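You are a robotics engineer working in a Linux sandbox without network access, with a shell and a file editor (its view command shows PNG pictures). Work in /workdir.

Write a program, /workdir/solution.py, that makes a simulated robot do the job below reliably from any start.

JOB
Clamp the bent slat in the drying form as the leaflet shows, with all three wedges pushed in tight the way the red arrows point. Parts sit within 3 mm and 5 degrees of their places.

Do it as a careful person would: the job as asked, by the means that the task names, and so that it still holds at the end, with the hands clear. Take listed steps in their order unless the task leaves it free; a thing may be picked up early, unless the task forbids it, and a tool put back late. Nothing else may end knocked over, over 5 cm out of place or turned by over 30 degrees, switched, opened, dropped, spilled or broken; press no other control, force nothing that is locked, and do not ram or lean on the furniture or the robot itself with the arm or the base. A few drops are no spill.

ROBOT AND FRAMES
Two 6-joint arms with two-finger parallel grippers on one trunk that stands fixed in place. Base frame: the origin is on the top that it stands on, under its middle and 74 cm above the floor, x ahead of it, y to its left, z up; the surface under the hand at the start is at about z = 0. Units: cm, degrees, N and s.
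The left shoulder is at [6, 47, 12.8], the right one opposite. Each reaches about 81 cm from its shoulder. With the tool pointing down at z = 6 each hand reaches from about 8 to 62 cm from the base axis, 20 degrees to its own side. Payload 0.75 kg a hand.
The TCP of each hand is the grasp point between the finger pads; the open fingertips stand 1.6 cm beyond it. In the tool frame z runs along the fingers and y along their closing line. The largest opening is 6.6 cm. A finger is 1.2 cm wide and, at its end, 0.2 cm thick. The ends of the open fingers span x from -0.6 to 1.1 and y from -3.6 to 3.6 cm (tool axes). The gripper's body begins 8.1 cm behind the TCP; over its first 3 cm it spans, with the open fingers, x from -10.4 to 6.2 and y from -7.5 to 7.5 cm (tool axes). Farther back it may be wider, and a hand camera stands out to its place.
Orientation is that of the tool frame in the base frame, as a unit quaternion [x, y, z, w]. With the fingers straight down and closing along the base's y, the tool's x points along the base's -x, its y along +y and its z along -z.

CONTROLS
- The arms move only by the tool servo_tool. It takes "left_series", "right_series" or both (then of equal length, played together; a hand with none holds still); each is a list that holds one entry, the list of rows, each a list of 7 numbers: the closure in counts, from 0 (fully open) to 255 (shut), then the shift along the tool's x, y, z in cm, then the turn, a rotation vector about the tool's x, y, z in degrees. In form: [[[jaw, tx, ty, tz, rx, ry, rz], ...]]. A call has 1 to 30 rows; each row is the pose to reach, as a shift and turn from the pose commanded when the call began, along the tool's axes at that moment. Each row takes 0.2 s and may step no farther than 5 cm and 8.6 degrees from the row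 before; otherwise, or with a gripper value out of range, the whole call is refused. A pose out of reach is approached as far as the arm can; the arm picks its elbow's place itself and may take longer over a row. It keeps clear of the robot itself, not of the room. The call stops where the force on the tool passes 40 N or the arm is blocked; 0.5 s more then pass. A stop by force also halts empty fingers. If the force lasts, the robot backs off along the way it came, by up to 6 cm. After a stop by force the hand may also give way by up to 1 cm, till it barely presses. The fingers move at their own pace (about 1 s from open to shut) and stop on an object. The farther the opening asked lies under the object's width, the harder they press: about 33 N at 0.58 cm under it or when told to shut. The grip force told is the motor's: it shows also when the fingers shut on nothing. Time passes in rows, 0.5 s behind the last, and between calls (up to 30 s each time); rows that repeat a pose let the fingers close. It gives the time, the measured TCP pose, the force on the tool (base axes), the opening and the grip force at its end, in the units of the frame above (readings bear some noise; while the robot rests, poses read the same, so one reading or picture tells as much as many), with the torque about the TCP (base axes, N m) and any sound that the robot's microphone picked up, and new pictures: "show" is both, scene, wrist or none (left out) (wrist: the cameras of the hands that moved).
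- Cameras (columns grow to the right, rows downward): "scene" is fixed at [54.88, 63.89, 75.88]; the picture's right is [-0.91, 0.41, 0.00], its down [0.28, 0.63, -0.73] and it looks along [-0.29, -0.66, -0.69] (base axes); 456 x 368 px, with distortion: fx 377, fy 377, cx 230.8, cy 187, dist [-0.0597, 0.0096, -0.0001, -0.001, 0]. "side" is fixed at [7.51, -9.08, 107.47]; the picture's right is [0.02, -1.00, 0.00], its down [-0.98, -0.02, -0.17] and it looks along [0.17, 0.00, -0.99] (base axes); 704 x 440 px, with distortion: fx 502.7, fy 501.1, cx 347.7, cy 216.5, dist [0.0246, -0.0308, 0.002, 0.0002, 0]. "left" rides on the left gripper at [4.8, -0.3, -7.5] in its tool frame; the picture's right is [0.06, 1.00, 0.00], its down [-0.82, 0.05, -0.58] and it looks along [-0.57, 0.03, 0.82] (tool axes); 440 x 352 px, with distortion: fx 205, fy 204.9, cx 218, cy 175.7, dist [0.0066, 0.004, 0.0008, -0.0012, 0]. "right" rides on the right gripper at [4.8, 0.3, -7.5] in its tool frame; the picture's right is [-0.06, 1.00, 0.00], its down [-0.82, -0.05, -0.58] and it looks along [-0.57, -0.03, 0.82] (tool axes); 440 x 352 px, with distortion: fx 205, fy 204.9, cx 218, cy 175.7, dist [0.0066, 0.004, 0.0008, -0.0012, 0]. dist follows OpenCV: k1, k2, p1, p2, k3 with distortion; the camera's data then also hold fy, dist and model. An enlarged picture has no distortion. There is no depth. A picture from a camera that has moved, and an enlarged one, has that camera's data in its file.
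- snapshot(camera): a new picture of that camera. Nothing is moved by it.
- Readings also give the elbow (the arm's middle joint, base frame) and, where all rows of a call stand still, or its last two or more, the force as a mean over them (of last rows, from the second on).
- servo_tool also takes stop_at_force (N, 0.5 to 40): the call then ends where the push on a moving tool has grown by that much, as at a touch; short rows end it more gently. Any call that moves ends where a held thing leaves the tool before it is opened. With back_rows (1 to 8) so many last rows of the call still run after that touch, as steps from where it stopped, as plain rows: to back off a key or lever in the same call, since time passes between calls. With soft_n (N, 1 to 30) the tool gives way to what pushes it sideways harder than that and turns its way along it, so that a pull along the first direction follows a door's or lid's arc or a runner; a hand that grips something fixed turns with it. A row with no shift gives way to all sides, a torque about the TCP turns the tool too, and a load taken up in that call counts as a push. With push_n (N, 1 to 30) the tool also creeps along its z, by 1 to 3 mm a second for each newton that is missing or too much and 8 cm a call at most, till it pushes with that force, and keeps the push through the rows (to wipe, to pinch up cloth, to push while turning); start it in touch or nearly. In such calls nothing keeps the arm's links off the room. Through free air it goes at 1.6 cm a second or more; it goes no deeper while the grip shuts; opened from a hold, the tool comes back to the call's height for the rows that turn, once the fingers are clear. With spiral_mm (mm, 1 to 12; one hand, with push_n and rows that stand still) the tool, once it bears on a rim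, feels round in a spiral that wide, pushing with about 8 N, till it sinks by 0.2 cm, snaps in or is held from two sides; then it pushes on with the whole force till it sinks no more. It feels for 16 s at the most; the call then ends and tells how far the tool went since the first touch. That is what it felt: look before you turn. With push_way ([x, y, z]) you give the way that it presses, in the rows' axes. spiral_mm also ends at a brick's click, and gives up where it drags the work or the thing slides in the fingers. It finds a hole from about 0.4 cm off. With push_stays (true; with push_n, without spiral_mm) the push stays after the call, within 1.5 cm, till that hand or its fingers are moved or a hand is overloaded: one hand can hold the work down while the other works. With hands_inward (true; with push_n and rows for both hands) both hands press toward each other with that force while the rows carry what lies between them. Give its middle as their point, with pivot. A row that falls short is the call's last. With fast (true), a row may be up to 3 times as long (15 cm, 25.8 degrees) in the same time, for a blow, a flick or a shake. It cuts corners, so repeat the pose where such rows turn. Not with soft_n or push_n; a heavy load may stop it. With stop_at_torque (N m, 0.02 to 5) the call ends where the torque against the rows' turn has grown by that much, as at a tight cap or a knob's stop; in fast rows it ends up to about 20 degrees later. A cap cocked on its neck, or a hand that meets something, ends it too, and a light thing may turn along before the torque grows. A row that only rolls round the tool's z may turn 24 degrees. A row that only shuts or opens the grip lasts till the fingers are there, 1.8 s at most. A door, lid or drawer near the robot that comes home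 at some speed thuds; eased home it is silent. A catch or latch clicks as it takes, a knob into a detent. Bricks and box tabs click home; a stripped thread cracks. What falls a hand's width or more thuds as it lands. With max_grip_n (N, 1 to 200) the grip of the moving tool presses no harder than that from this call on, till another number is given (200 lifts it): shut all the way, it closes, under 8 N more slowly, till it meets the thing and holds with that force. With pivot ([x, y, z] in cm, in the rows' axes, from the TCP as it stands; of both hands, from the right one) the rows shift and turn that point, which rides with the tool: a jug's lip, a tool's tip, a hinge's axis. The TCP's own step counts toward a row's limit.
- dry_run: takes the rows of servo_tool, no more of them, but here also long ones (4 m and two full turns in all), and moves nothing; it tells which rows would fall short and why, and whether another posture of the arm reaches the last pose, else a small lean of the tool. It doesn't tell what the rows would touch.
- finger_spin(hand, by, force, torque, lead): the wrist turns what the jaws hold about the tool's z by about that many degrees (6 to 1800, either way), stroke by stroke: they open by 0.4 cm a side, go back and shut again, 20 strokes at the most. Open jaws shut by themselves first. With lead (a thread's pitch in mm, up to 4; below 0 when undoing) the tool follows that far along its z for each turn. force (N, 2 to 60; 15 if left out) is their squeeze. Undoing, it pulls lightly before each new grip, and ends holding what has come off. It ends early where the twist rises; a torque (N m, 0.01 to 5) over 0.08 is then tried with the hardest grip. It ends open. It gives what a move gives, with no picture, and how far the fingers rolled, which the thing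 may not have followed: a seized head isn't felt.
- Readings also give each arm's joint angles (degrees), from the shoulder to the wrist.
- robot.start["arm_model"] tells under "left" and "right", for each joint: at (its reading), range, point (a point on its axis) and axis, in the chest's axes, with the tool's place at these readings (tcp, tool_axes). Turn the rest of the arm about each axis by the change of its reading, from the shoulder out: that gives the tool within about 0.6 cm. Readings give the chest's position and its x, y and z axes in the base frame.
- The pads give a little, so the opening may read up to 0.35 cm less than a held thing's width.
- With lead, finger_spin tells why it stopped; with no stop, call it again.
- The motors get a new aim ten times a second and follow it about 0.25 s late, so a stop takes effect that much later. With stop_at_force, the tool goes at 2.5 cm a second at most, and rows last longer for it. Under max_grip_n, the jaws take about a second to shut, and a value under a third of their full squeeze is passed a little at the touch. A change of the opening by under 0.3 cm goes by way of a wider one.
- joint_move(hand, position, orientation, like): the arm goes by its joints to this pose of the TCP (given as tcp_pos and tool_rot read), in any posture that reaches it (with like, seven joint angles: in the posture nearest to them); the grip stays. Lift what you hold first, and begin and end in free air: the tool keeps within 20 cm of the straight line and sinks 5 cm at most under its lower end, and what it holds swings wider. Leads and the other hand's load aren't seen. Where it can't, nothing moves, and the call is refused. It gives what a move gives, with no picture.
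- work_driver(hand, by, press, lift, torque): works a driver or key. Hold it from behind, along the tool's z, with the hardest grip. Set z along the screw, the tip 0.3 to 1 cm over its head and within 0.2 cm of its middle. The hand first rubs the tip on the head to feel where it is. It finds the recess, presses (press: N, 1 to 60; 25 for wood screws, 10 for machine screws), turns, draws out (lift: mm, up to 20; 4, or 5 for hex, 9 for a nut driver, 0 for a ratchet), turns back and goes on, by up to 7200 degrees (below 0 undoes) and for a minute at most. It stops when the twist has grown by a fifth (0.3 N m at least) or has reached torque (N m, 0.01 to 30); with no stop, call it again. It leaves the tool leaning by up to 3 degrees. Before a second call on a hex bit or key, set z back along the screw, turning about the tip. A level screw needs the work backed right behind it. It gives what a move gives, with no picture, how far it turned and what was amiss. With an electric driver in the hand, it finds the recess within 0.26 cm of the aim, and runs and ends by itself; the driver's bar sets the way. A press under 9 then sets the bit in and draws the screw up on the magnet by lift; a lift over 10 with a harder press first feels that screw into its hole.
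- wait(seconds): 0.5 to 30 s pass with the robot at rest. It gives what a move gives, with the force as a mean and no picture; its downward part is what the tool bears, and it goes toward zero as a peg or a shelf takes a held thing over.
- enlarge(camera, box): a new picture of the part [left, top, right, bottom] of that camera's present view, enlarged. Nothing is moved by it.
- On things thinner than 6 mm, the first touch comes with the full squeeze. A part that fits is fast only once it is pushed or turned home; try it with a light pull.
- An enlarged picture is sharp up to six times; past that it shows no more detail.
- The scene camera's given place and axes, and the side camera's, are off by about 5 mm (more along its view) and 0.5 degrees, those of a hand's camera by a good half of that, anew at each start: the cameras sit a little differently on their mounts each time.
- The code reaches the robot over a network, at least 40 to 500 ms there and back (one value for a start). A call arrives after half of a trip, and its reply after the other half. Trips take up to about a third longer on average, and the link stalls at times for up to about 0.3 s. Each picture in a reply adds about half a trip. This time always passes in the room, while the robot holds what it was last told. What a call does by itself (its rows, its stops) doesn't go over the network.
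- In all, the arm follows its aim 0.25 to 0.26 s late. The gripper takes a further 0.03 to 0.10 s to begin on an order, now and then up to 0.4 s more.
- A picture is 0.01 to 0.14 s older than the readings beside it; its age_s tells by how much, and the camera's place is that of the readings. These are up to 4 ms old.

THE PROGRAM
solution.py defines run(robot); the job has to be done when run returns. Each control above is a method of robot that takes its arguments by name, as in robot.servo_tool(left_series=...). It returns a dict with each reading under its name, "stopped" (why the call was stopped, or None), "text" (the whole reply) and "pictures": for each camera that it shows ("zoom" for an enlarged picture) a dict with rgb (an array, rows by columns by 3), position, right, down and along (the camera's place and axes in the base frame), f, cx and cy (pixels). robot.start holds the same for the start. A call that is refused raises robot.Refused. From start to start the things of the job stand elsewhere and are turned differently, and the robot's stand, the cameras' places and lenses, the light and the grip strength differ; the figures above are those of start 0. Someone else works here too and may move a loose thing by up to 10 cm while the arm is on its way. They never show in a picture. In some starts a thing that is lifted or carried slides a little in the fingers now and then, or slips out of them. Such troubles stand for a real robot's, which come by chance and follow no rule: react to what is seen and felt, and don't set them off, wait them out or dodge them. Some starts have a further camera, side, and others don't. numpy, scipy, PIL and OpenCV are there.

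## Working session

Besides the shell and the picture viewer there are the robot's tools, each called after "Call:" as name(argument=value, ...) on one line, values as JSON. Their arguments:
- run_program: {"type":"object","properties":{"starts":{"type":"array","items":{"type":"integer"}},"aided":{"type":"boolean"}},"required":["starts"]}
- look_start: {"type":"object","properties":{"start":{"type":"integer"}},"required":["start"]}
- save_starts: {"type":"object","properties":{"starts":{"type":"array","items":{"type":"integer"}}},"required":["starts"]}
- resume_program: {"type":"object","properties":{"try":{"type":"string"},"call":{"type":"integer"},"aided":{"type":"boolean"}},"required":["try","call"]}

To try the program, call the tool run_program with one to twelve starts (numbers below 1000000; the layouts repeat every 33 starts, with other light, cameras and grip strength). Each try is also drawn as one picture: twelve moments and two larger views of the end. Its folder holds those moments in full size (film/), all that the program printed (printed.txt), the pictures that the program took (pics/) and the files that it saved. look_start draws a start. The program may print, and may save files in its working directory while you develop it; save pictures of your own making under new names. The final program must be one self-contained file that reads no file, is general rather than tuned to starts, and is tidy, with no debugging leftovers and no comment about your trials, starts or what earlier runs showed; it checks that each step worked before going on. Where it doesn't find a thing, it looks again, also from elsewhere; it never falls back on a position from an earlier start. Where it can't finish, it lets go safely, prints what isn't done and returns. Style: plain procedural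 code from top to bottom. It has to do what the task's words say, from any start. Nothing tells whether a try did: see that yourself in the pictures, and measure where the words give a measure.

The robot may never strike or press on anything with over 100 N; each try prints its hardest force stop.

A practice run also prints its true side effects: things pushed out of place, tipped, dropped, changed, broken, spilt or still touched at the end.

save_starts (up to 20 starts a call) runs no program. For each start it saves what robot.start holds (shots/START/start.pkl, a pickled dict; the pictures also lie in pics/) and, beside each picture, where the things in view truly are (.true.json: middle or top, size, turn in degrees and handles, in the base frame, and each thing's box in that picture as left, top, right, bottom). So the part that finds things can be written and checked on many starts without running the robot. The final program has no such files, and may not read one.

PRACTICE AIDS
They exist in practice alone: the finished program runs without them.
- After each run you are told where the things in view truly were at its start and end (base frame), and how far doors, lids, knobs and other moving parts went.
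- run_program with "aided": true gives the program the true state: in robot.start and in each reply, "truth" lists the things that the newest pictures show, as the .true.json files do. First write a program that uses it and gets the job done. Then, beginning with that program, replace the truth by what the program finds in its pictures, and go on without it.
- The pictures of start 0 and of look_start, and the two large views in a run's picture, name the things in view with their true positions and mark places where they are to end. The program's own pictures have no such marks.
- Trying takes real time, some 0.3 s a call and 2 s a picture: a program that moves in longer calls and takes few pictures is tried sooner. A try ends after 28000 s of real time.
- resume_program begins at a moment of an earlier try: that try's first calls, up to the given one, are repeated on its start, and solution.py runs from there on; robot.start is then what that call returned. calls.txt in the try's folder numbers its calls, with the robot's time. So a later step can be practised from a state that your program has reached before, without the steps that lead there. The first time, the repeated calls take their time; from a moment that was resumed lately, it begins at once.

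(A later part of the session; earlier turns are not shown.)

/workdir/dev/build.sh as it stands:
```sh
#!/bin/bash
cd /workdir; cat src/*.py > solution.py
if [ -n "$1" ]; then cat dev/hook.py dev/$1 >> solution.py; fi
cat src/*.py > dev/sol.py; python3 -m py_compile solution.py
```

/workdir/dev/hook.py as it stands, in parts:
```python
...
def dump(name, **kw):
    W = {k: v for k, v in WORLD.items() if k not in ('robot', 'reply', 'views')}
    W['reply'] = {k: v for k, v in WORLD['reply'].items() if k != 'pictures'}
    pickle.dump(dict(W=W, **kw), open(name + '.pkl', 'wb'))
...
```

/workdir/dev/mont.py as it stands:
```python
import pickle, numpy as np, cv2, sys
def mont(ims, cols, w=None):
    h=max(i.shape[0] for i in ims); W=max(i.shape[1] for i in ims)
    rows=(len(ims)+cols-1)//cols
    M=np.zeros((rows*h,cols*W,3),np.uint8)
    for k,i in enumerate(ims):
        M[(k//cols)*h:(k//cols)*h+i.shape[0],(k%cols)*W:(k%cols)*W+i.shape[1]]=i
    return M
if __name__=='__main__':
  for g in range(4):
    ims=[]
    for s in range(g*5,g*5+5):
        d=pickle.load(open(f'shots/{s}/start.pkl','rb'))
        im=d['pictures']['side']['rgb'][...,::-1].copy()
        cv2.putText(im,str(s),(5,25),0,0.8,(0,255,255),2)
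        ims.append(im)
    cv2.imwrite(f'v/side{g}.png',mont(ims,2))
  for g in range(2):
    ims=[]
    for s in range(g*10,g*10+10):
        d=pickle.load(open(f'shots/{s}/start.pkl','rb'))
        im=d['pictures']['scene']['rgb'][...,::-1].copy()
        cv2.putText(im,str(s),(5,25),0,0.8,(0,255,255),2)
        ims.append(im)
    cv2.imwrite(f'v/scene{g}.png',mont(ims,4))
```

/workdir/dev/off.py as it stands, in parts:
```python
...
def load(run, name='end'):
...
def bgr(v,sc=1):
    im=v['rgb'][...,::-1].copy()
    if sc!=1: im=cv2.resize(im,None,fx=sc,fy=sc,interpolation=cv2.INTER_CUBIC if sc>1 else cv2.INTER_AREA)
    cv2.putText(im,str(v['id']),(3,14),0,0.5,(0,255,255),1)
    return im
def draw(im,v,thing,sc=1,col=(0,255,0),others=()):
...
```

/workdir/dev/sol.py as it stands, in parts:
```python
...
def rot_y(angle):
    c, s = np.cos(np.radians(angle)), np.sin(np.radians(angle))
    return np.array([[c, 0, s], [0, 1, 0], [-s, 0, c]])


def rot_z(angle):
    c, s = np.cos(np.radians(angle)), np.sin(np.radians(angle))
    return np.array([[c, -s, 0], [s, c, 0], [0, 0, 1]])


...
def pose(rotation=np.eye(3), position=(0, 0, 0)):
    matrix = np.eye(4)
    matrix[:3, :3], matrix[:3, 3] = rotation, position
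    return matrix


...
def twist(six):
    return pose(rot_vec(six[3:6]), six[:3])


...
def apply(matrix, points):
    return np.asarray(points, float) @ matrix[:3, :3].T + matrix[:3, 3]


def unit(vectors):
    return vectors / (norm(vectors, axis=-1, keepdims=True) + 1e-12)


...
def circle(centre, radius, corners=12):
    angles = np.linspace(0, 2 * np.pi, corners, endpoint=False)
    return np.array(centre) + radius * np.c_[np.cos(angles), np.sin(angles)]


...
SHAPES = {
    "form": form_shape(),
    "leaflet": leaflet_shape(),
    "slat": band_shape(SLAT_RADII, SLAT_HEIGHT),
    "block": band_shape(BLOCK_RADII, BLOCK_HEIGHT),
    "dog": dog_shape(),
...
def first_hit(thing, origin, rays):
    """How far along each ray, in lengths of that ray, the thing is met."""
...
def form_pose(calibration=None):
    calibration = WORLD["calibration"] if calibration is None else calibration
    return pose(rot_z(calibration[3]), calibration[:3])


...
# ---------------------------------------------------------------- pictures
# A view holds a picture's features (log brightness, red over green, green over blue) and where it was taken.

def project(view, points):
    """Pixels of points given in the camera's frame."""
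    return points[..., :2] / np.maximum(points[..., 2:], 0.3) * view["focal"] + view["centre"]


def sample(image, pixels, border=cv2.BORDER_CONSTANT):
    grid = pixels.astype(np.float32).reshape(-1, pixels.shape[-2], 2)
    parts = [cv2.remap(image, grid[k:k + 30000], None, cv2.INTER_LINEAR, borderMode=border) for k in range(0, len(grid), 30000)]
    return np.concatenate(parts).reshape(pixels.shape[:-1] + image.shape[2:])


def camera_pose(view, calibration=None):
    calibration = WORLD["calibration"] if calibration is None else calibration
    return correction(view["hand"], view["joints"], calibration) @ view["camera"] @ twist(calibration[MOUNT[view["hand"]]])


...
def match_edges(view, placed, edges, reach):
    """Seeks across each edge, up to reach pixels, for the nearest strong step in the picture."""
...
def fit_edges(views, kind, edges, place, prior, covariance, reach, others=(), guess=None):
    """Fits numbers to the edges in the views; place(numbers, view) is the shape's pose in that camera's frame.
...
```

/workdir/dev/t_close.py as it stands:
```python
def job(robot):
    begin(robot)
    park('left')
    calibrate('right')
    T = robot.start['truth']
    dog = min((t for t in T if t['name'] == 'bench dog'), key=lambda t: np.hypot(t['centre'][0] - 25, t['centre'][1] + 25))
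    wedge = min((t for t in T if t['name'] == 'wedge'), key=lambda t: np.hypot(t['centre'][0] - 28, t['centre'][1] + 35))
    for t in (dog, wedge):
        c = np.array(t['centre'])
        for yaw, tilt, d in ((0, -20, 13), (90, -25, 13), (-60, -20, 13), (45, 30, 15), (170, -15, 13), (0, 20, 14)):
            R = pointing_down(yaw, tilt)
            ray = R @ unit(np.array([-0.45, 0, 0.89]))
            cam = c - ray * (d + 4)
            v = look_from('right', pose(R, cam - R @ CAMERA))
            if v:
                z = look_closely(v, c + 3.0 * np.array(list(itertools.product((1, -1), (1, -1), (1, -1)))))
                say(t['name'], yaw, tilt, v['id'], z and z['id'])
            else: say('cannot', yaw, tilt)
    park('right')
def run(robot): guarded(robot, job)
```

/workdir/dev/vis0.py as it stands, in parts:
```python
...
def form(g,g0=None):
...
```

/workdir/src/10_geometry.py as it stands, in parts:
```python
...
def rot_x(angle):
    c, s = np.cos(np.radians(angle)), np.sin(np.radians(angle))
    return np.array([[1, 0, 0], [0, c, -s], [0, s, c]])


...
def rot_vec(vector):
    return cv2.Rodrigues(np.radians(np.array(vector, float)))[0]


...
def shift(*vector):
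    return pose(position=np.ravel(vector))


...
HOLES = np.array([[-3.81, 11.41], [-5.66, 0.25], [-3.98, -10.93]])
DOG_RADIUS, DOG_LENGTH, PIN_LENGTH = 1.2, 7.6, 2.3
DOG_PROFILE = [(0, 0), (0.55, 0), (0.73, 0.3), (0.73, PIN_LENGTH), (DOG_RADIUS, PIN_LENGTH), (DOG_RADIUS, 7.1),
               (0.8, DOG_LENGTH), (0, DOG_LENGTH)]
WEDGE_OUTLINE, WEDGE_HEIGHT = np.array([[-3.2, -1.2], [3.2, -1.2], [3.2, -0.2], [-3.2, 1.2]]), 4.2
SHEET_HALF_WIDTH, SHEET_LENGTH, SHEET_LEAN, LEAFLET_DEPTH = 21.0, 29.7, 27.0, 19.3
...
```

View /workdir/v/a.png

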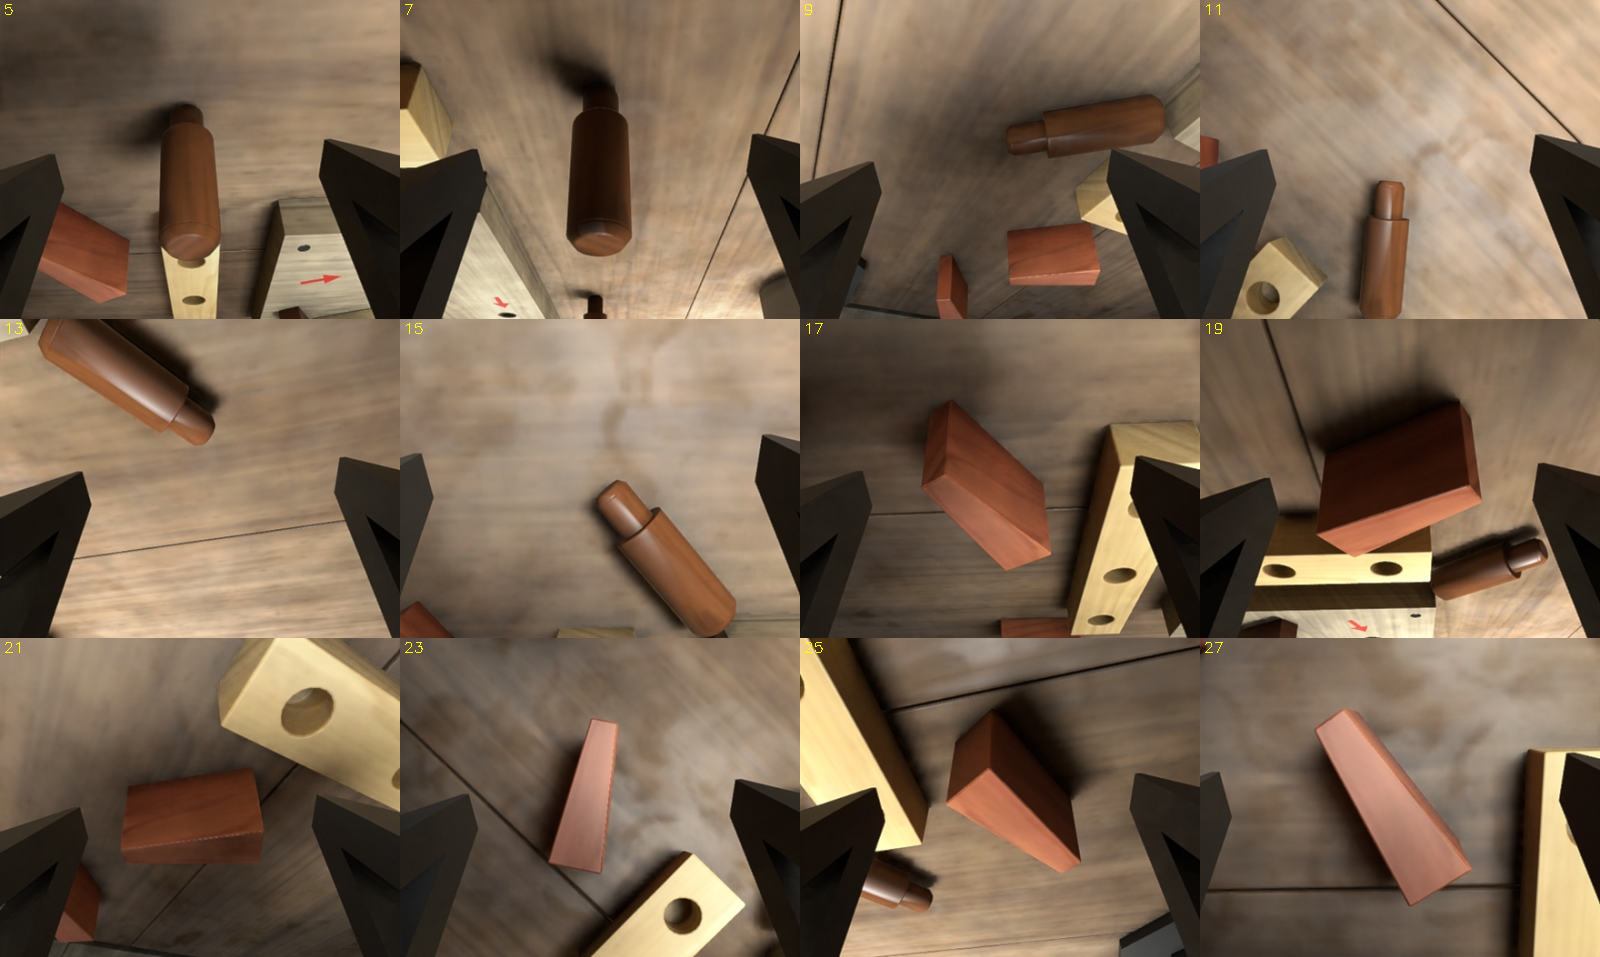

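```bash
cd /workdir && cat > dev/dims.py <<'E'
import sys; sys.path.insert(0,'dev')
from off import *
from scipy.optimize import least_squares
d,vs=load('009_start8')
def wedge_edges(p):
    L,a,b,c,H=p   # thick width a, thin from y=b..c
    o=np.array([[-L/2,-1.2],[L/2,-1.2+b],[L/2,-1.2+c],[-L/2,-1.2+a]])
    rows=[]
    for k in range(4):
        s=o[(k+1)%4]-o[k]; al=np.r_[unit(s),0]; out=al@rot_z(90); sp=o[k]-o[k-1]; op=np.r_[unit(sp),0]@rot_z(90)
        for t in np.linspace(.1,.9,20 if k%2==0 else 7):
            rows.append([*(o[k]+t*s),H-2.1,*al,0,0,1,*out]); rows.append([*(o[k]+t*s),-2.1,*al,0,0,-1,*out])
        for t in np.linspace(.1,.9,12): rows.append([*o[k],-2.1+t*H,0,0,1,*op,*out])
    return np.array(rows)
def dog_edges(p):
    r0,h0,rp,hp,R,ht,rt,L=p
    prof=np.array([[r,0,z-3.8] for r,z in [(0,0),(r0,0),(rp,h0),(rp,hp),(R,hp),(R,L-ht),(rt,L),(0,L)]])
    normals=unit(np.diff(prof,axis=0))@rot_y(-90); edges=[]
    for k,(a,b) in enumerate(zip(prof,prof[1:])):
        for angle in range(0,360,10):
            here,before,after=rot_z(angle),rot_z(angle-5),rot_z(angle+5)
            if k: edges.append(np.r_[here@a,here[:,1],here@normals[k-1],here@normals[k]])
            for part in np.linspace(0,1,[0,4,12,0,20,5,0][k]+2)[1:-1]:
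                edges.append(np.r_[here@(a+(b-a)*part),here@unit(b-a),before@normals[k],after@normals[k]])
    return np.array(edges)
def fit(kind,fn,p0,items,nshared):
    # items: (view, pose0); every view has its own small slack
    x=np.r_[p0,np.zeros(6*len(items))]; n=len(p0)
    for it,reach in enumerate((14,10,7,5,4,3,3,3)):
        ms=[]
        for i,(v,P) in enumerate(items):
            placed=inv(camera_pose(v))@P@twist(x[n+6*i:n+6*i+6]); E=fn(x[:n]); E=np.c_[E,np.arange(len(E))]
            eye=inv(placed)[:3,3]; tw=unit(eye-E[:,:3]); f,s=(tw*E[:,6:9]).sum(1),(tw*E[:,9:12]).sum(1); sharp=(E[:,6:9]*E[:,9:12]).sum(1)<0.5
            E=E[np.where(sharp,np.maximum(f,s)>0.1,f*s<0)]; pts=apply(placed,E[:,:3]); px=project(v,pts)
            keep=((px>5)&(px<[434,345])).all(1)&(sample(v['mask'],px)==0)&(first_hit({'kind':kind,'pose':placed},np.zeros(3),pts)>1-0.35/norm(pts,axis=1))
            E=E[keep]; ms.append((E[:,12].astype(int),match_edges(v,placed,E[:,:12],reach)))
        def res(x):
            E=fn(x[:n]); r=[]
            for i,((v,P),(idx,m)) in enumerate(zip(items,ms)):
                placed=inv(camera_pose(v))@P@twist(x[n+6*i:n+6*i+6])
                r.append(((project(v,apply(placed,E[idx,:3]))*m['across']).sum(1)-m['at'])*np.sqrt(m['trust']))
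            r.append((x[n:].reshape(-1,6)/[.3,.3,.3,1,1,4]).ravel()); r.append((x[:n]-p0)/0.3)
            if kind=='dog': r.append([(x[7]-7.6)*300,(x[4]-1.2)*100])
            else: r.append([(x[0]-6.4)*100,(x[4]-4.2)*100])
            return np.concatenate(r)
        x=least_squares(res,x,loss='cauchy',f_scale=max(0.7,reach/4),max_nfev=8).x
    print(kind,np.round(x[:n],3).tolist()); print(x[n:].reshape(-1,6))
    ims=[]
    for i,((v,P),(idx,m)) in enumerate(zip(items,ms)):
        im=bgr(v,2); placed=inv(camera_pose(v))@P@twist(x[n+6*i:n+6*i+6]); px=project(v,apply(placed,fn(x[:n])[idx,:3]))
        for u in px: cv2.circle(im,tuple(np.int32((u+.5)*32-8)),12,(0,255,0),-1,cv2.LINE_AA,4)
        c=np.clip(np.int32(px.mean(0)*2),200,[880-200,702-200]); ims.append(im[c[1]-200:c[1]+200,c[0]-200:c[0]+200])
    return ims
V={v['id']:v for v in vs}
best=None
for yaw in (32+90,32-90,32,212):
    P=pose(rot_z(yaw),(28-.2,-32,2.1)); r=fit_edges([V[k] for k in (16,18,20,22,24,26)],'wedge',SHAPES['wedge']['edges'],lambda t,v:inv(camera_pose(v))@P@twist(t),np.zeros(6),np.diag([1,1,.2,1,1,10.])**2,1.0)
    print(yaw,r[0],r[2:]); 
    if best is None or r[2]>best[0]: best=(r[2],P@twist(r[0]))
ims=fit('wedge',wedge_edges,np.array([6.4,2.4,0,1.0,4.2]),[(V[k],best[1]) for k in (17,19,21,23,25,27)],0)
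P=pose(np.eye(3),(19.1,-24.9,3.8)); r=fit_edges([V[4],V[6]],'dog',SHAPES['dog']['edges'],lambda t,v:inv(camera_pose(v))@P@twist(t),np.zeros(6),np.diag([1,1,.2,1,1,1.])**2,1.0); P=P@twist(r[0]); print(r[0],r[2:])
best=None
for yaw in (39,219):
    Q=pose(rot_z(yaw)@rot_y(90),(22.7,-22,1.2)); r=fit_edges([V[k] for k in (8,10,12,14)],'dog',SHAPES['dog']['edges'],lambda t,v:inv(camera_pose(v))@Q@twist(t),np.zeros(6),np.diag([.2,1,1,8,1,1.])**2,1.0); print(yaw,r[0],r[2:])
    if best is None or r[2]>best[0]: best=(r[2],Q@twist(r[0]))
ims+=fit('dog',dog_edges,np.array([.55,.3,.73,2.3,1.2,.5,.8,7.6]),[(V[5],P),(V[7],P)]+[(V[k],best[1]) for k in (9,11,13,15)],0)
cv2.imwrite('v/a.png',mont(ims,4))
E
python3 dev/dims.py
```

```text
122 [ 0.27 -0.31  0.07  0.04 -1.76 -4.  ] (np.float64(0.31208053691275167), 186)
-58 [-0.49  0.2   0.1   0.59 -0.74 -3.28] (np.float64(0.2978723404255319), 168)
32 [ 0.08 -0.39 -0.01  0.62  0.04 -7.14] (np.float64(0.5763293310463122), 336)
212 [-0.04  1.12 -0.01  0.53  0.03  4.35] (np.float64(0.7422145328719724), 429)
wedge [6.397, 2.415, 0.589, 1.699, 4.289]
[[ -0.1   -0.16  -0.25   0.95   0.72  -4.66]
 [ -0.11  -0.62  -0.17  -2.96   0.45  -5.91]
 [  0.01  -0.24  -0.11   1.9   -0.14  -5.5 ]
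 [  0.    -0.81  -0.03 -11.35  -0.11  -5.45]
 [  0.14  -0.46  -0.22  -1.38  -1.3   -5.33]
 [ -0.01  -0.64  -0.13  -7.76   0.23  -5.4 ]]
[ 0.33 -0.55  0.09 -0.1   0.43 -0.26] (np.float64(0.8301886792452831), 132)
39 [-0.   -0.82 -0.08  1.73 -0.43 -0.26] (np.float64(0.7387862796833773), 280)
219 [ 0.01  0.84 -0.02  1.35  0.86  0.14] (np.float64(0.6005830903790087), 206)
dog [0.574, 0.283, 0.781, 2.002, 1.187, 0.411, 0.883, 7.6]
[[ 0.1   0.02 -0.08 -0.07 -0.   -0.84]
 [-0.01  0.25 -0.13 -1.49  0.51 -0.19]
 [-0.   -0.03  0.03 -0.08  0.45 -1.25]
 [ 0.21  0.04  0.01 -0.09 -0.5  -0.37]
 [-0.06 -0.04  0.    0.75 -0.32  2.06]
 [ 0.02  0.07  0.06  0.01  0.61 -0.11]]
```

View /workdir/v/a.png

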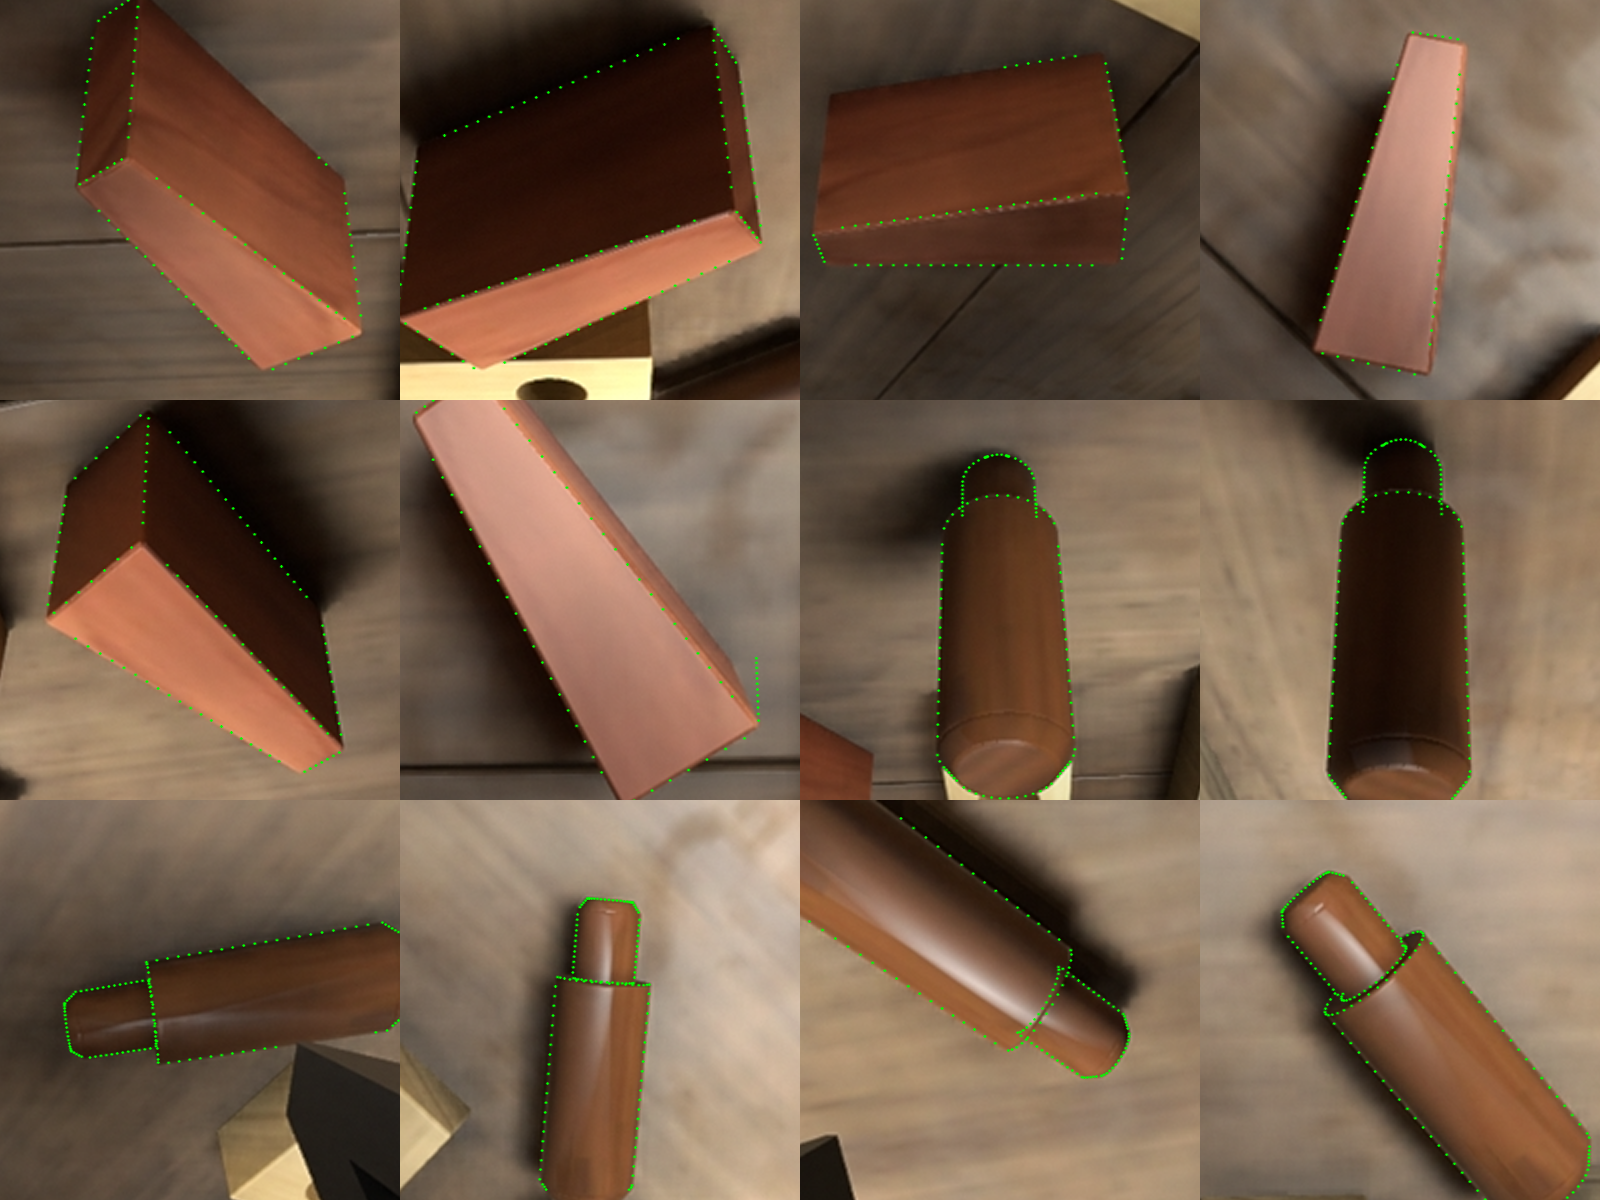

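```bash
cd /workdir && python3 - <<'E'
import re
p='src/10_geometry.py'; s=open(p).read()
s=s.replace("DOG_RADIUS, DOG_LENGTH, PIN_LENGTH = 1.2, 7.6, 2.3","DOG_RADIUS, DOG_LENGTH, PIN_LENGTH = 1.2, 7.6, 2.0")
s=s.replace("""[(0, 0), (0.55, 0), (0.73, 0.3), (0.73, PIN_LENGTH), (DOG_RADIUS, PIN_LENGTH), (DOG_RADIUS, 7.1),
               (0.8, DOG_LENGTH), (0, DOG_LENGTH)]""","""[(0, 0), (0.57, 0), (0.79, 0.28), (0.79, PIN_LENGTH), (DOG_RADIUS, PIN_LENGTH), (DOG_RADIUS, 7.2),
               (0.88, DOG_LENGTH), (0, DOG_LENGTH)]""")
s=s.replace("[[-3.2, -1.2], [3.2, -1.2], [3.2, -0.2], [-3.2, 1.2]]","[[-3.2, -1.2], [3.2, -0.6], [3.2, 0.6], [-3.2, 1.2]]")
open(p,'w').write(s)
p='dev/dims.py'; s=open(p).read()
s=s.replace("np.array([6.4,2.4,0,1.0,4.2])","np.array([6.4,2.4,0.6,1.8,4.2])").replace("for yaw in (32+90,32-90,32,212)","for yaw in (212,)").replace("(28-.2,-32,2.1)","(28-.2,-32.6,2.1)").replace("[.3,.3,.3,1,1,4]","[.3,.3,.3,.2,.2,.5]")
s=s[:s.index("P=pose(np.eye(3),(19.1")]+"cv2.imwrite('v/a.png',mont(ims,3))\n"
open('dev/dims2.py','w').write(s)
E
dev/build.sh t_close.py; python3 dev/dims2.py
```

```text
212 [-0.32  0.26 -0.02  1.27 -0.26 -1.8 ] (np.float64(0.8183391003460208), 473)
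wedge [6.396, 2.371, 0.653, 1.739, 4.304]
[[-0.08  0.11 -0.21 -0.02  0.92  0.56]
 [-0.09 -0.25 -0.12 -4.03  0.56 -0.31]
 [-0.01  0.08 -0.11  1.4   0.01 -0.15]
 [ 0.02 -0.03 -0.1  -0.01 -0.03  0.22]
 [ 0.12 -0.1  -0.22 -2.11 -1.14  0.13]
 [ 0.01  0.01 -0.15 -0.02  0.    0.07]]
```

View /workdir/v/a.png

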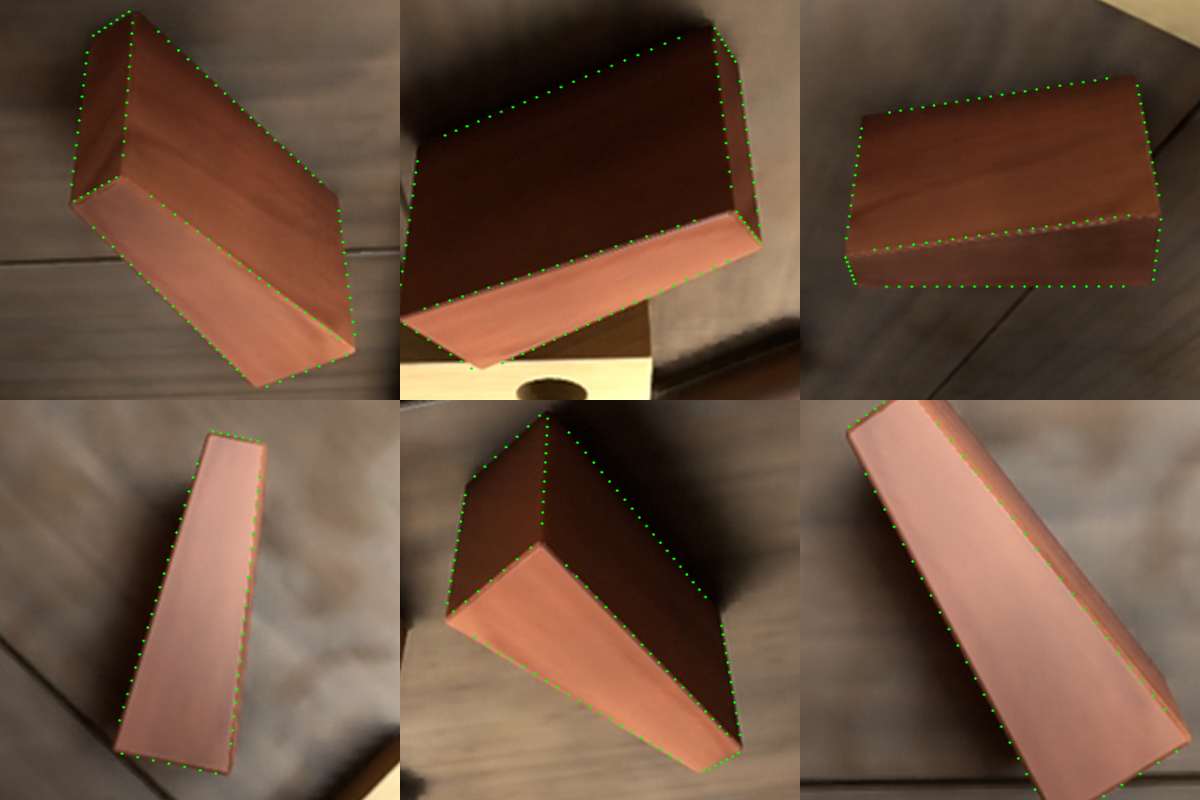

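```bash
cd /workdir && sed -i 's/\[\[-3.2, -1.2\], \[3.2, -0.6\], \[3.2, 0.6\], \[-3.2, 1.2\]\]/[[-3.2, -1.2], [3.2, -0.56], [3.2, 0.56], [-3.2, 1.2]]/' src/10_geometry.py && dev/build.sh t_close.py
cat >> dev/off.py <<'E'
KIND={'bent slat':'slat','curved clamping block':'block','bench dog':'dog','wedge':'wedge','dog stand':'stand','leaflet':'leaflet'}
def truth_things(T):
    out=[]
    for t in T:
        k=KIND.get(t['name']); c=np.array(t['centre'],float); y=t['yaw']
        if not k: continue
        if k=='slat': P=pose(rot_z(y+90),c)@shift(-1.64,0,0)
        if k=='block': P=pose(rot_z(y+90),c)@shift(-1.7,0,0)
        if k=='wedge': P=pose(rot_z(y+180),c)
        if k=='stand': P=pose(rot_z(y+90),c)
        if k=='dog': P=pose(rot_z(y-90)@rot_y(t.get('tilt',0)),c)
        if k=='leaflet': P=pose(rot_z(y+90)@rot_x(90),[c[0],c[1],0])@shift(-9.65,0,0)
        out.append({'kind':k,'pose':P,'t':t})
    return out
E
cat > dev/stats.py <<'E'
import sys; sys.path.insert(0,'dev')
from off import *
res={}
for s in (1,2,3,4,5,6,7,8,9,10,11,16):
    d,vs=load(f'008_start{s}'); T=truth_things(d['truth']); form={'kind':'form','pose':form_pose()}
    line=''
    for th in T:
        if th['kind']=='leaflet': continue
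        P=th['pose']; oth=[form]+[o for o in T if o is not th]
        lying=th['kind']=='dog' and P[2,2]<0.9
        r=fit_edges(vs,th['kind'],SHAPES[th['kind']]['edges'],lambda t,v:inv(camera_pose(v))@shift(t[:3])@P@pose(rot_vec(P[:3,:3].T@t[3:])),np.zeros(6),np.diag([1,1,.05,.1,.1,4])**2,1.2,oth)
        th['pose']=shift(r[0][:3])@P@pose(rot_vec(P[:3,:3].T@r[0][3:])); line+=' %s%s(%.1f %.1f %.0f|%.2f)'%(th['kind'][0],'L'*lying,r[0][0],r[0][1],r[0][5],r[2])
    print(s,line)
    res[s]=[{'kind':t['kind'],'pose':t['pose']} for t in T]
pickle.dump(res,open('dev/fitted.pkl','wb'))
E
time python3 dev/stats.py
```

```text
Traceback (most recent call last):
  File "/workdir/dev/stats.py", line 12, in <module>
    th['pose']=shift(r[0][:3])@P@pose(rot_vec(P[:3,:3].T@r[0][3:])); line+=' %s%s(%.1f %.1f %.0f|%.2f)'%(th['kind'][0],'L'*lying,r[0][0],r[0][1],r[0][5],r[2])
                                                                                                                       ~~~^~~~~~
TypeError: can't multiply sequence by non-int of type 'numpy.bool'

real	0m6.400s
user	0m6.279s
sys	0m0.253s
```

```bash
cd /workdir && sed -i "s/'L'\*lying/'L'*int(lying)/" dev/stats.py && time python3 dev/stats.py
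```

```text
1  s(-0.5 0.2 1|0.55) b(-0.4 0.3 0|0.83) dL(-0.3 0.3 2|0.55) w(-0.3 0.4 -1|0.86) d(-0.2 0.3 -4|0.78) w(-0.2 0.3 0|0.87) d(-0.4 0.3 2|0.57) w(-0.3 0.3 0|0.79) s(-0.3 0.3 0|0.77)
2  s(0.3 -0.2 -1|0.52) b(0.3 -0.0 -0|0.53) d(0.2 0.1 0|0.74) w(0.4 0.4 -1|0.81) dL(0.4 0.0 0|0.59) w(0.4 -0.0 -0|0.84) d(0.5 0.0 -3|0.79) w(0.3 0.2 -2|0.74) s(0.3 0.0 0|0.57)
3  s(-0.6 -0.1 -0|0.59) b(-0.4 -0.1 0|0.76) dL(-0.7 -0.1 -4|0.52) w(-0.7 0.0 0|0.71) d(-0.8 0.1 -0|0.63) w(-0.5 -0.0 -1|0.68) d(-0.5 -0.1 3|0.77) w(-0.6 -0.1 -0|0.76) s(-0.6 -0.1 -0|0.69)
4  s(-0.2 -0.0 1|0.48) b(-0.1 -0.1 -0|0.71) d(-0.2 0.0 1|0.67) w(-0.2 0.1 0|0.68) d(-0.2 0.0 0|0.78) w(-0.2 0.0 0|0.72) d(-0.2 0.2 -0|0.85) w(-0.2 0.0 -0|0.67) s(-0.2 0.1 0|0.61)
5  s(-1.0 0.1 -0|0.56) b(-1.0 -0.0 0|0.72) d(-0.9 -0.1 -0|0.82) w(-0.9 0.1 2|0.79) d(-0.9 0.0 6|0.69) w(-0.9 0.0 -1|0.77) dL(-0.7 0.1 -4|0.44) w(-0.9 -0.0 -0|0.90) s(-0.9 -0.0 0|0.73)
6  s(-0.6 -0.0 -1|0.44) b(-0.5 -0.1 -1|0.53) d(-0.4 -0.1 1|0.85) w(-0.4 -0.0 1|0.62) d(-0.4 0.0 -0|0.69) w(-0.6 -0.1 0|0.76) d(-0.6 -0.0 -1|0.43) w(-0.5 -0.1 0|0.62) s(-0.5 -0.0 -0|0.56)
7  s(-0.2 0.1 0|0.54) b(-0.4 0.1 0|0.82) d(0.1 0.0 3|0.78) w(0.3 0.2 -0|0.80) d(-0.0 0.3 3|0.65) w(0.2 0.0 1|0.81) d(0.1 -0.0 1|0.84) w(0.3 0.2 -0|0.75) s(0.2 0.2 0|0.72)
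8  s(-0.2 -0.1 -0|0.51) b(-0.3 0.1 -1|0.69) d(-0.1 -0.2 -0|0.80) w(-0.1 -0.1 1|0.75) d(-0.2 -0.1 1|0.71) w(-0.1 -0.2 1|0.74) d(-0.0 -0.1 1|0.66) w(-0.0 -0.2 2|0.58) s(-0.1 -0.1 0|0.66)
9  s(-0.9 0.4 1|0.56) b(-1.4 0.4 0|0.74) d(-0.3 0.0 -1|0.85) w(-0.2 0.7 1|0.82) d(-0.8 0.1 0|0.66) w(-0.1 0.4 1|0.77) d(-0.1 0.0 -2|0.71) w(-0.2 0.6 1|0.75) s(-0.3 0.3 1|0.66)
10  s(0.4 0.1 1|0.53) b(0.5 0.1 0|0.80) d(0.5 0.2 2|0.58) w(0.6 0.2 -1|0.87) d(0.6 0.1 2|0.80) w(0.7 0.2 0|0.83) d(0.5 0.2 0|0.85) w(0.7 0.2 0|0.86) s(0.6 0.2 0|0.83)
11  s(0.4 -0.2 -0|0.58) b(0.3 -0.1 0|0.85) d(0.4 -0.2 -1|0.84) w(0.3 -0.2 -0|0.93) d(0.3 -0.1 1|0.85) w(0.4 -0.1 1|0.79) d(0.3 -0.1 -1|0.85) w(0.4 -0.1 0|0.76) s(0.3 -0.1 0|0.84)
16  s(-0.7 0.3 1|0.54) b(-0.8 0.4 1|0.64) d(0.3 0.6 1|0.50) w(0.1 0.8 2|0.84) dL(0.0 0.4 0|0.56) w(0.2 0.4 0|0.79) d(0.1 0.6 1|0.73) w(-0.0 0.2 1|0.83) s(0.1 0.5 0|0.76)
real	2m28.137s
user	2m24.051s
sys	0m1.094s
```

```bash
cd /workdir && cat > dev/stats2.py <<'E'
import sys; sys.path.insert(0,'dev')
from off import *
F=pickle.load(open('dev/fitted.pkl','rb'))
ims=[]
for s in (1,2,3,4,5,6,7,8,9,10,11,16):
    d,vs=load(f'008_start{s}'); T=F[s]; form={'kind':'form','pose':form_pose()}
    acc={}
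    for v in vs:
        C=camera_pose(v); ic=inv(C)
        # table + board samples
        g=np.array([[x,y,0] for x in np.arange(2,62,1.5) for y in np.arange(-60,50,1.5)])
        def vis(P,skip=None):
            q=apply(ic,P); px=project(v,q); ok=(q[:,2]>2)&((px>3)&(px<[436,348])).all(1)
            if not ok.any(): return px[ok]
            P,px=P[ok],px[ok]; ok=sample(v['mask'],px)==0
            for o in [form]+T:
                ok&=first_hit(o,C[:3,3],P-C[:3,3])>0.98
            return px[ok]
        px=vis(g)
        if len(px)<100: continue
        tf=sample(v['features'],px); tab=np.median(tf,0); acc.setdefault('table_abs',[]).append(tab[None]); acc.setdefault('table',[]).append(tf-tab)
        b=apply(form['pose'],[[x,y,2.75] for x in np.arange(-8,-0.5,1) for y in np.arange(-16,16,1.)]); px=vis(b)
        if len(px)>20: acc.setdefault('board',[]).append(sample(v['features'],px)-tab)
        for th in T:
            if th['kind']=='leaflet': continue
            sk=SHAPES[th['kind']]['skin']; P=apply(th['pose'],sk[:,:3]); N=sk[:,3:6]@th['pose'][:3,:3].T
            face=(N*unit(C[:3,3]-P)).sum(1)>0.35
            for nm,sel in (('_top',N[:,2]>0.7),('_side',N[:,2]<=0.7)):
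                if (face&sel).any():
                    px=vis(P[face&sel])
                    if len(px): acc.setdefault(th['kind']+nm,[]).append(sample(v['features'],px)-tab)
    line='%2d'%s
    for k in ('table_abs','board','wedge_top','wedge_side','dog_side','slat_top','slat_side','block_top','stand_top'):
        m=np.median(np.vstack(acc[k]),0); line+=' |%5.2f %5.2f %5.2f'%tuple(m)
    print(line); F[s,'acc']={k:np.vstack(a) for k,a in acc.items()}
    if s in (2,6):
        for k in (11,15,16,17):
            v=vs[k]; im=bgr(v,1.2)
            for th in T[:2]: draw(im,v,th,1.2)
            ims.append(im)
pickle.dump(F,open('dev/fitted2.pkl','wb'))
import matplotlib; matplotlib.use('Agg'); import matplotlib.pyplot as plt
fig,ax=plt.subplots(3,4,figsize=(16,11))
for a,s in zip(ax.ravel(),(1,2,3,4,5,6,7,8,9,10,11,16)):
    for k,c in (('table','0.6'),('board','g'),('slat_side','orange'),('slat_top','gold'),('block_top','c'),('block_side','b'),('wedge_side','r'),('wedge_top','m'),('dog_side','k')):
        x=F[s,'acc'][k]; x=x[np.random.permutation(len(x))[:1500 if k=='table' else 300]]; a.plot(x[:,1],x[:,2],'.',ms=2,color=c)
    a.set_xlim(-.4,1); a.set_ylim(-.4,1.1); a.set_title(s)
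plt.tight_layout(); plt.savefig('v/a.png',dpi=90)
cv2.imwrite('v/b.png',mont(ims,4))
E
echo "   table_abs | board | wedge_top | wedge_side | dog_side | slat_top | slat_side | block_top | stand_top"; time python3 dev/stats2.py
```

```text
   table_abs | board | wedge_top | wedge_side | dog_side | slat_top | slat_side | block_top | stand_top
 1 | 4.81  0.24  0.25 | 0.35 -0.09 -0.03 | 0.27  0.24  0.06 |-0.51  0.42  0.16 |-0.74  0.24  0.20 | 0.28  0.01  0.19 |-0.75  0.32  0.60 | 0.57 -0.19 -0.06 | 0.49 -0.03  0.13
 2 | 4.93  0.17  0.20 | 0.33 -0.09 -0.03 | 0.29  0.12  0.01 |-0.39  0.41  0.15 |-0.64  0.25  0.18 | 0.16  0.05  0.25 |-0.46  0.26  0.53 | 0.47 -0.15 -0.14 | 0.37 -0.03  0.12
 3 | 4.70  0.18  0.20 | 0.38 -0.08 -0.01 | 0.29  0.13  0.00 |-0.71  0.45  0.22 |-0.65  0.27  0.21 | 0.27  0.03  0.17 |-0.83  0.34  0.61 | 0.45 -0.07  0.04 | 0.27 -0.01  0.10
 4 | 4.96  0.17  0.14 | 0.36 -0.09 -0.02 | 0.15  0.28  0.07 |-0.56  0.44  0.20 |-0.75  0.28  0.24 | 0.34 -0.05  0.11 |-0.84  0.34  0.58 | 0.49 -0.16 -0.10 | 0.37 -0.03  0.12
 5 | 4.75  0.23  0.23 | 0.33 -0.09 -0.03 | 0.17  0.27  0.07 |-0.23  0.40  0.15 |-0.65  0.26  0.20 | 0.26  0.04  0.21 |-0.79  0.31  0.55 | 0.53 -0.20 -0.07 | 0.38 -0.04  0.13
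 6 | 4.87  0.17  0.17 | 0.31 -0.09 -0.03 | 0.11  0.29  0.07 |-0.39  0.40  0.16 |-0.76  0.25  0.20 | 0.21  0.07  0.26 |-0.85  0.30  0.53 | 0.54 -0.15 -0.09 | 0.39 -0.03  0.13
 7 | 4.85  0.18  0.16 | 0.35 -0.09 -0.02 | 0.17  0.26  0.05 |-0.45  0.43  0.18 |-0.74  0.26  0.19 | 0.24  0.06  0.24 |-0.73  0.32  0.60 | 0.52 -0.13 -0.02 | 0.40 -0.02  0.13
 8 | 4.78  0.16  0.19 | 0.35 -0.08 -0.02 | 0.20  0.28  0.05 |-0.37  0.43  0.20 |-0.81  0.30  0.25 | 0.20  0.08  0.25 |-0.72  0.28  0.53 | 0.50 -0.14 -0.06 | 0.35 -0.01  0.14
 9 | 4.87  0.19  0.21 | 0.33 -0.09 -0.03 | 0.01  0.29  0.07 |-0.56  0.41  0.16 |-0.88  0.28  0.22 | 0.13  0.06  0.24 |-0.77  0.29  0.56 | 0.52 -0.18 -0.10 | 0.41 -0.03  0.12
10 | 4.93  0.20  0.21 | 0.33 -0.10 -0.03 | 0.19  0.27  0.06 |-0.17  0.39  0.15 |-0.58  0.24  0.21 | 0.23 -0.01  0.19 |-0.74  0.31  0.59 | 0.47 -0.18 -0.14 | 0.37 -0.05  0.12
11 | 4.62  0.23  0.25 | 0.40 -0.11 -0.04 | 0.24  0.27  0.07 |-0.16  0.40  0.16 |-0.63  0.26  0.20 | 0.25  0.08  0.25 |-0.72  0.28  0.61 | 0.62 -0.13 -0.00 | 0.49 -0.04  0.13
16 | 4.99  0.12  0.10 | 0.29 -0.07 -0.01 | 0.04  0.24  0.05 |-0.76  0.42  0.17 |-1.04  0.26  0.21 | 0.30 -0.04  0.11 |-0.91  0.36  0.59 | 0.47 -0.12 -0.07 | 0.22  0.01  0.14Traceback (most recent call last):
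  File "/workdir/dev/stats2.py", line 42, in <module>
    import matplotlib; matplotlib.use('Agg'); import matplotlib.pyplot as plt
    ^^^^^^^^^^^^^^^^^
ModuleNotFoundError: No module named 'matplotlib'

real	0m32.549s
user	0m29.742s
sys	0m1.303s
```

```bash
cd /workdir && python3 - <<'E'
import sys; sys.path.insert(0,'dev')
from off import *
F=pickle.load(open('dev/fitted2.pkl','rb'))
ims=[]
for s in (1,2,3,6,9,16):
  for ax in (0,1):
    im=np.full((330,400,3),255,np.uint8)
    def P(x): return (np.c_[(x[:,1]+.4)/1.3*400,330-(x[:,2]+.4)/1.4*330] if ax==0 else np.c_[(x[:,1]+x[:,2]+.6)/2*400,330-(x[:,0]+2.5)/3.5*330]).astype(int)
    for g in np.arange(-.4,1.5,.2):
        for q in ([[0,g,-.4],[0,g,1]],[[0,-.4,g],[0,.9,g]]) if ax==0 else ([[-2.5,g,0],[1,g,0]],):
            a,b=P(np.array(q)); cv2.line(im,tuple(a),tuple(b),(225,225,225) if abs(g)>.01 else (150,150,150),1)
    for k,c in (('table',(150,150,150)),('board',(0,160,0)),('slat_side',(0,140,255)),('slat_top',(0,220,220)),('block_top',(255,255,0)),('block_side',(255,0,0)),('wedge_side',(0,0,255)),('wedge_top',(255,0,255)),('dog_side',(0,0,0))):
        x=F[s,'acc'][k]; x=x[np.random.permutation(len(x))[:2500 if k=='table' else 300]]
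        for u in P(x): cv2.circle(im,tuple(u),1,c,-1)
    cv2.putText(im,str(s),(3,14),0,.5,(0,0,0)); ims.append(im)
cv2.imwrite('v/a.png',mont(ims,4))
E
```

```text
(no output)
```

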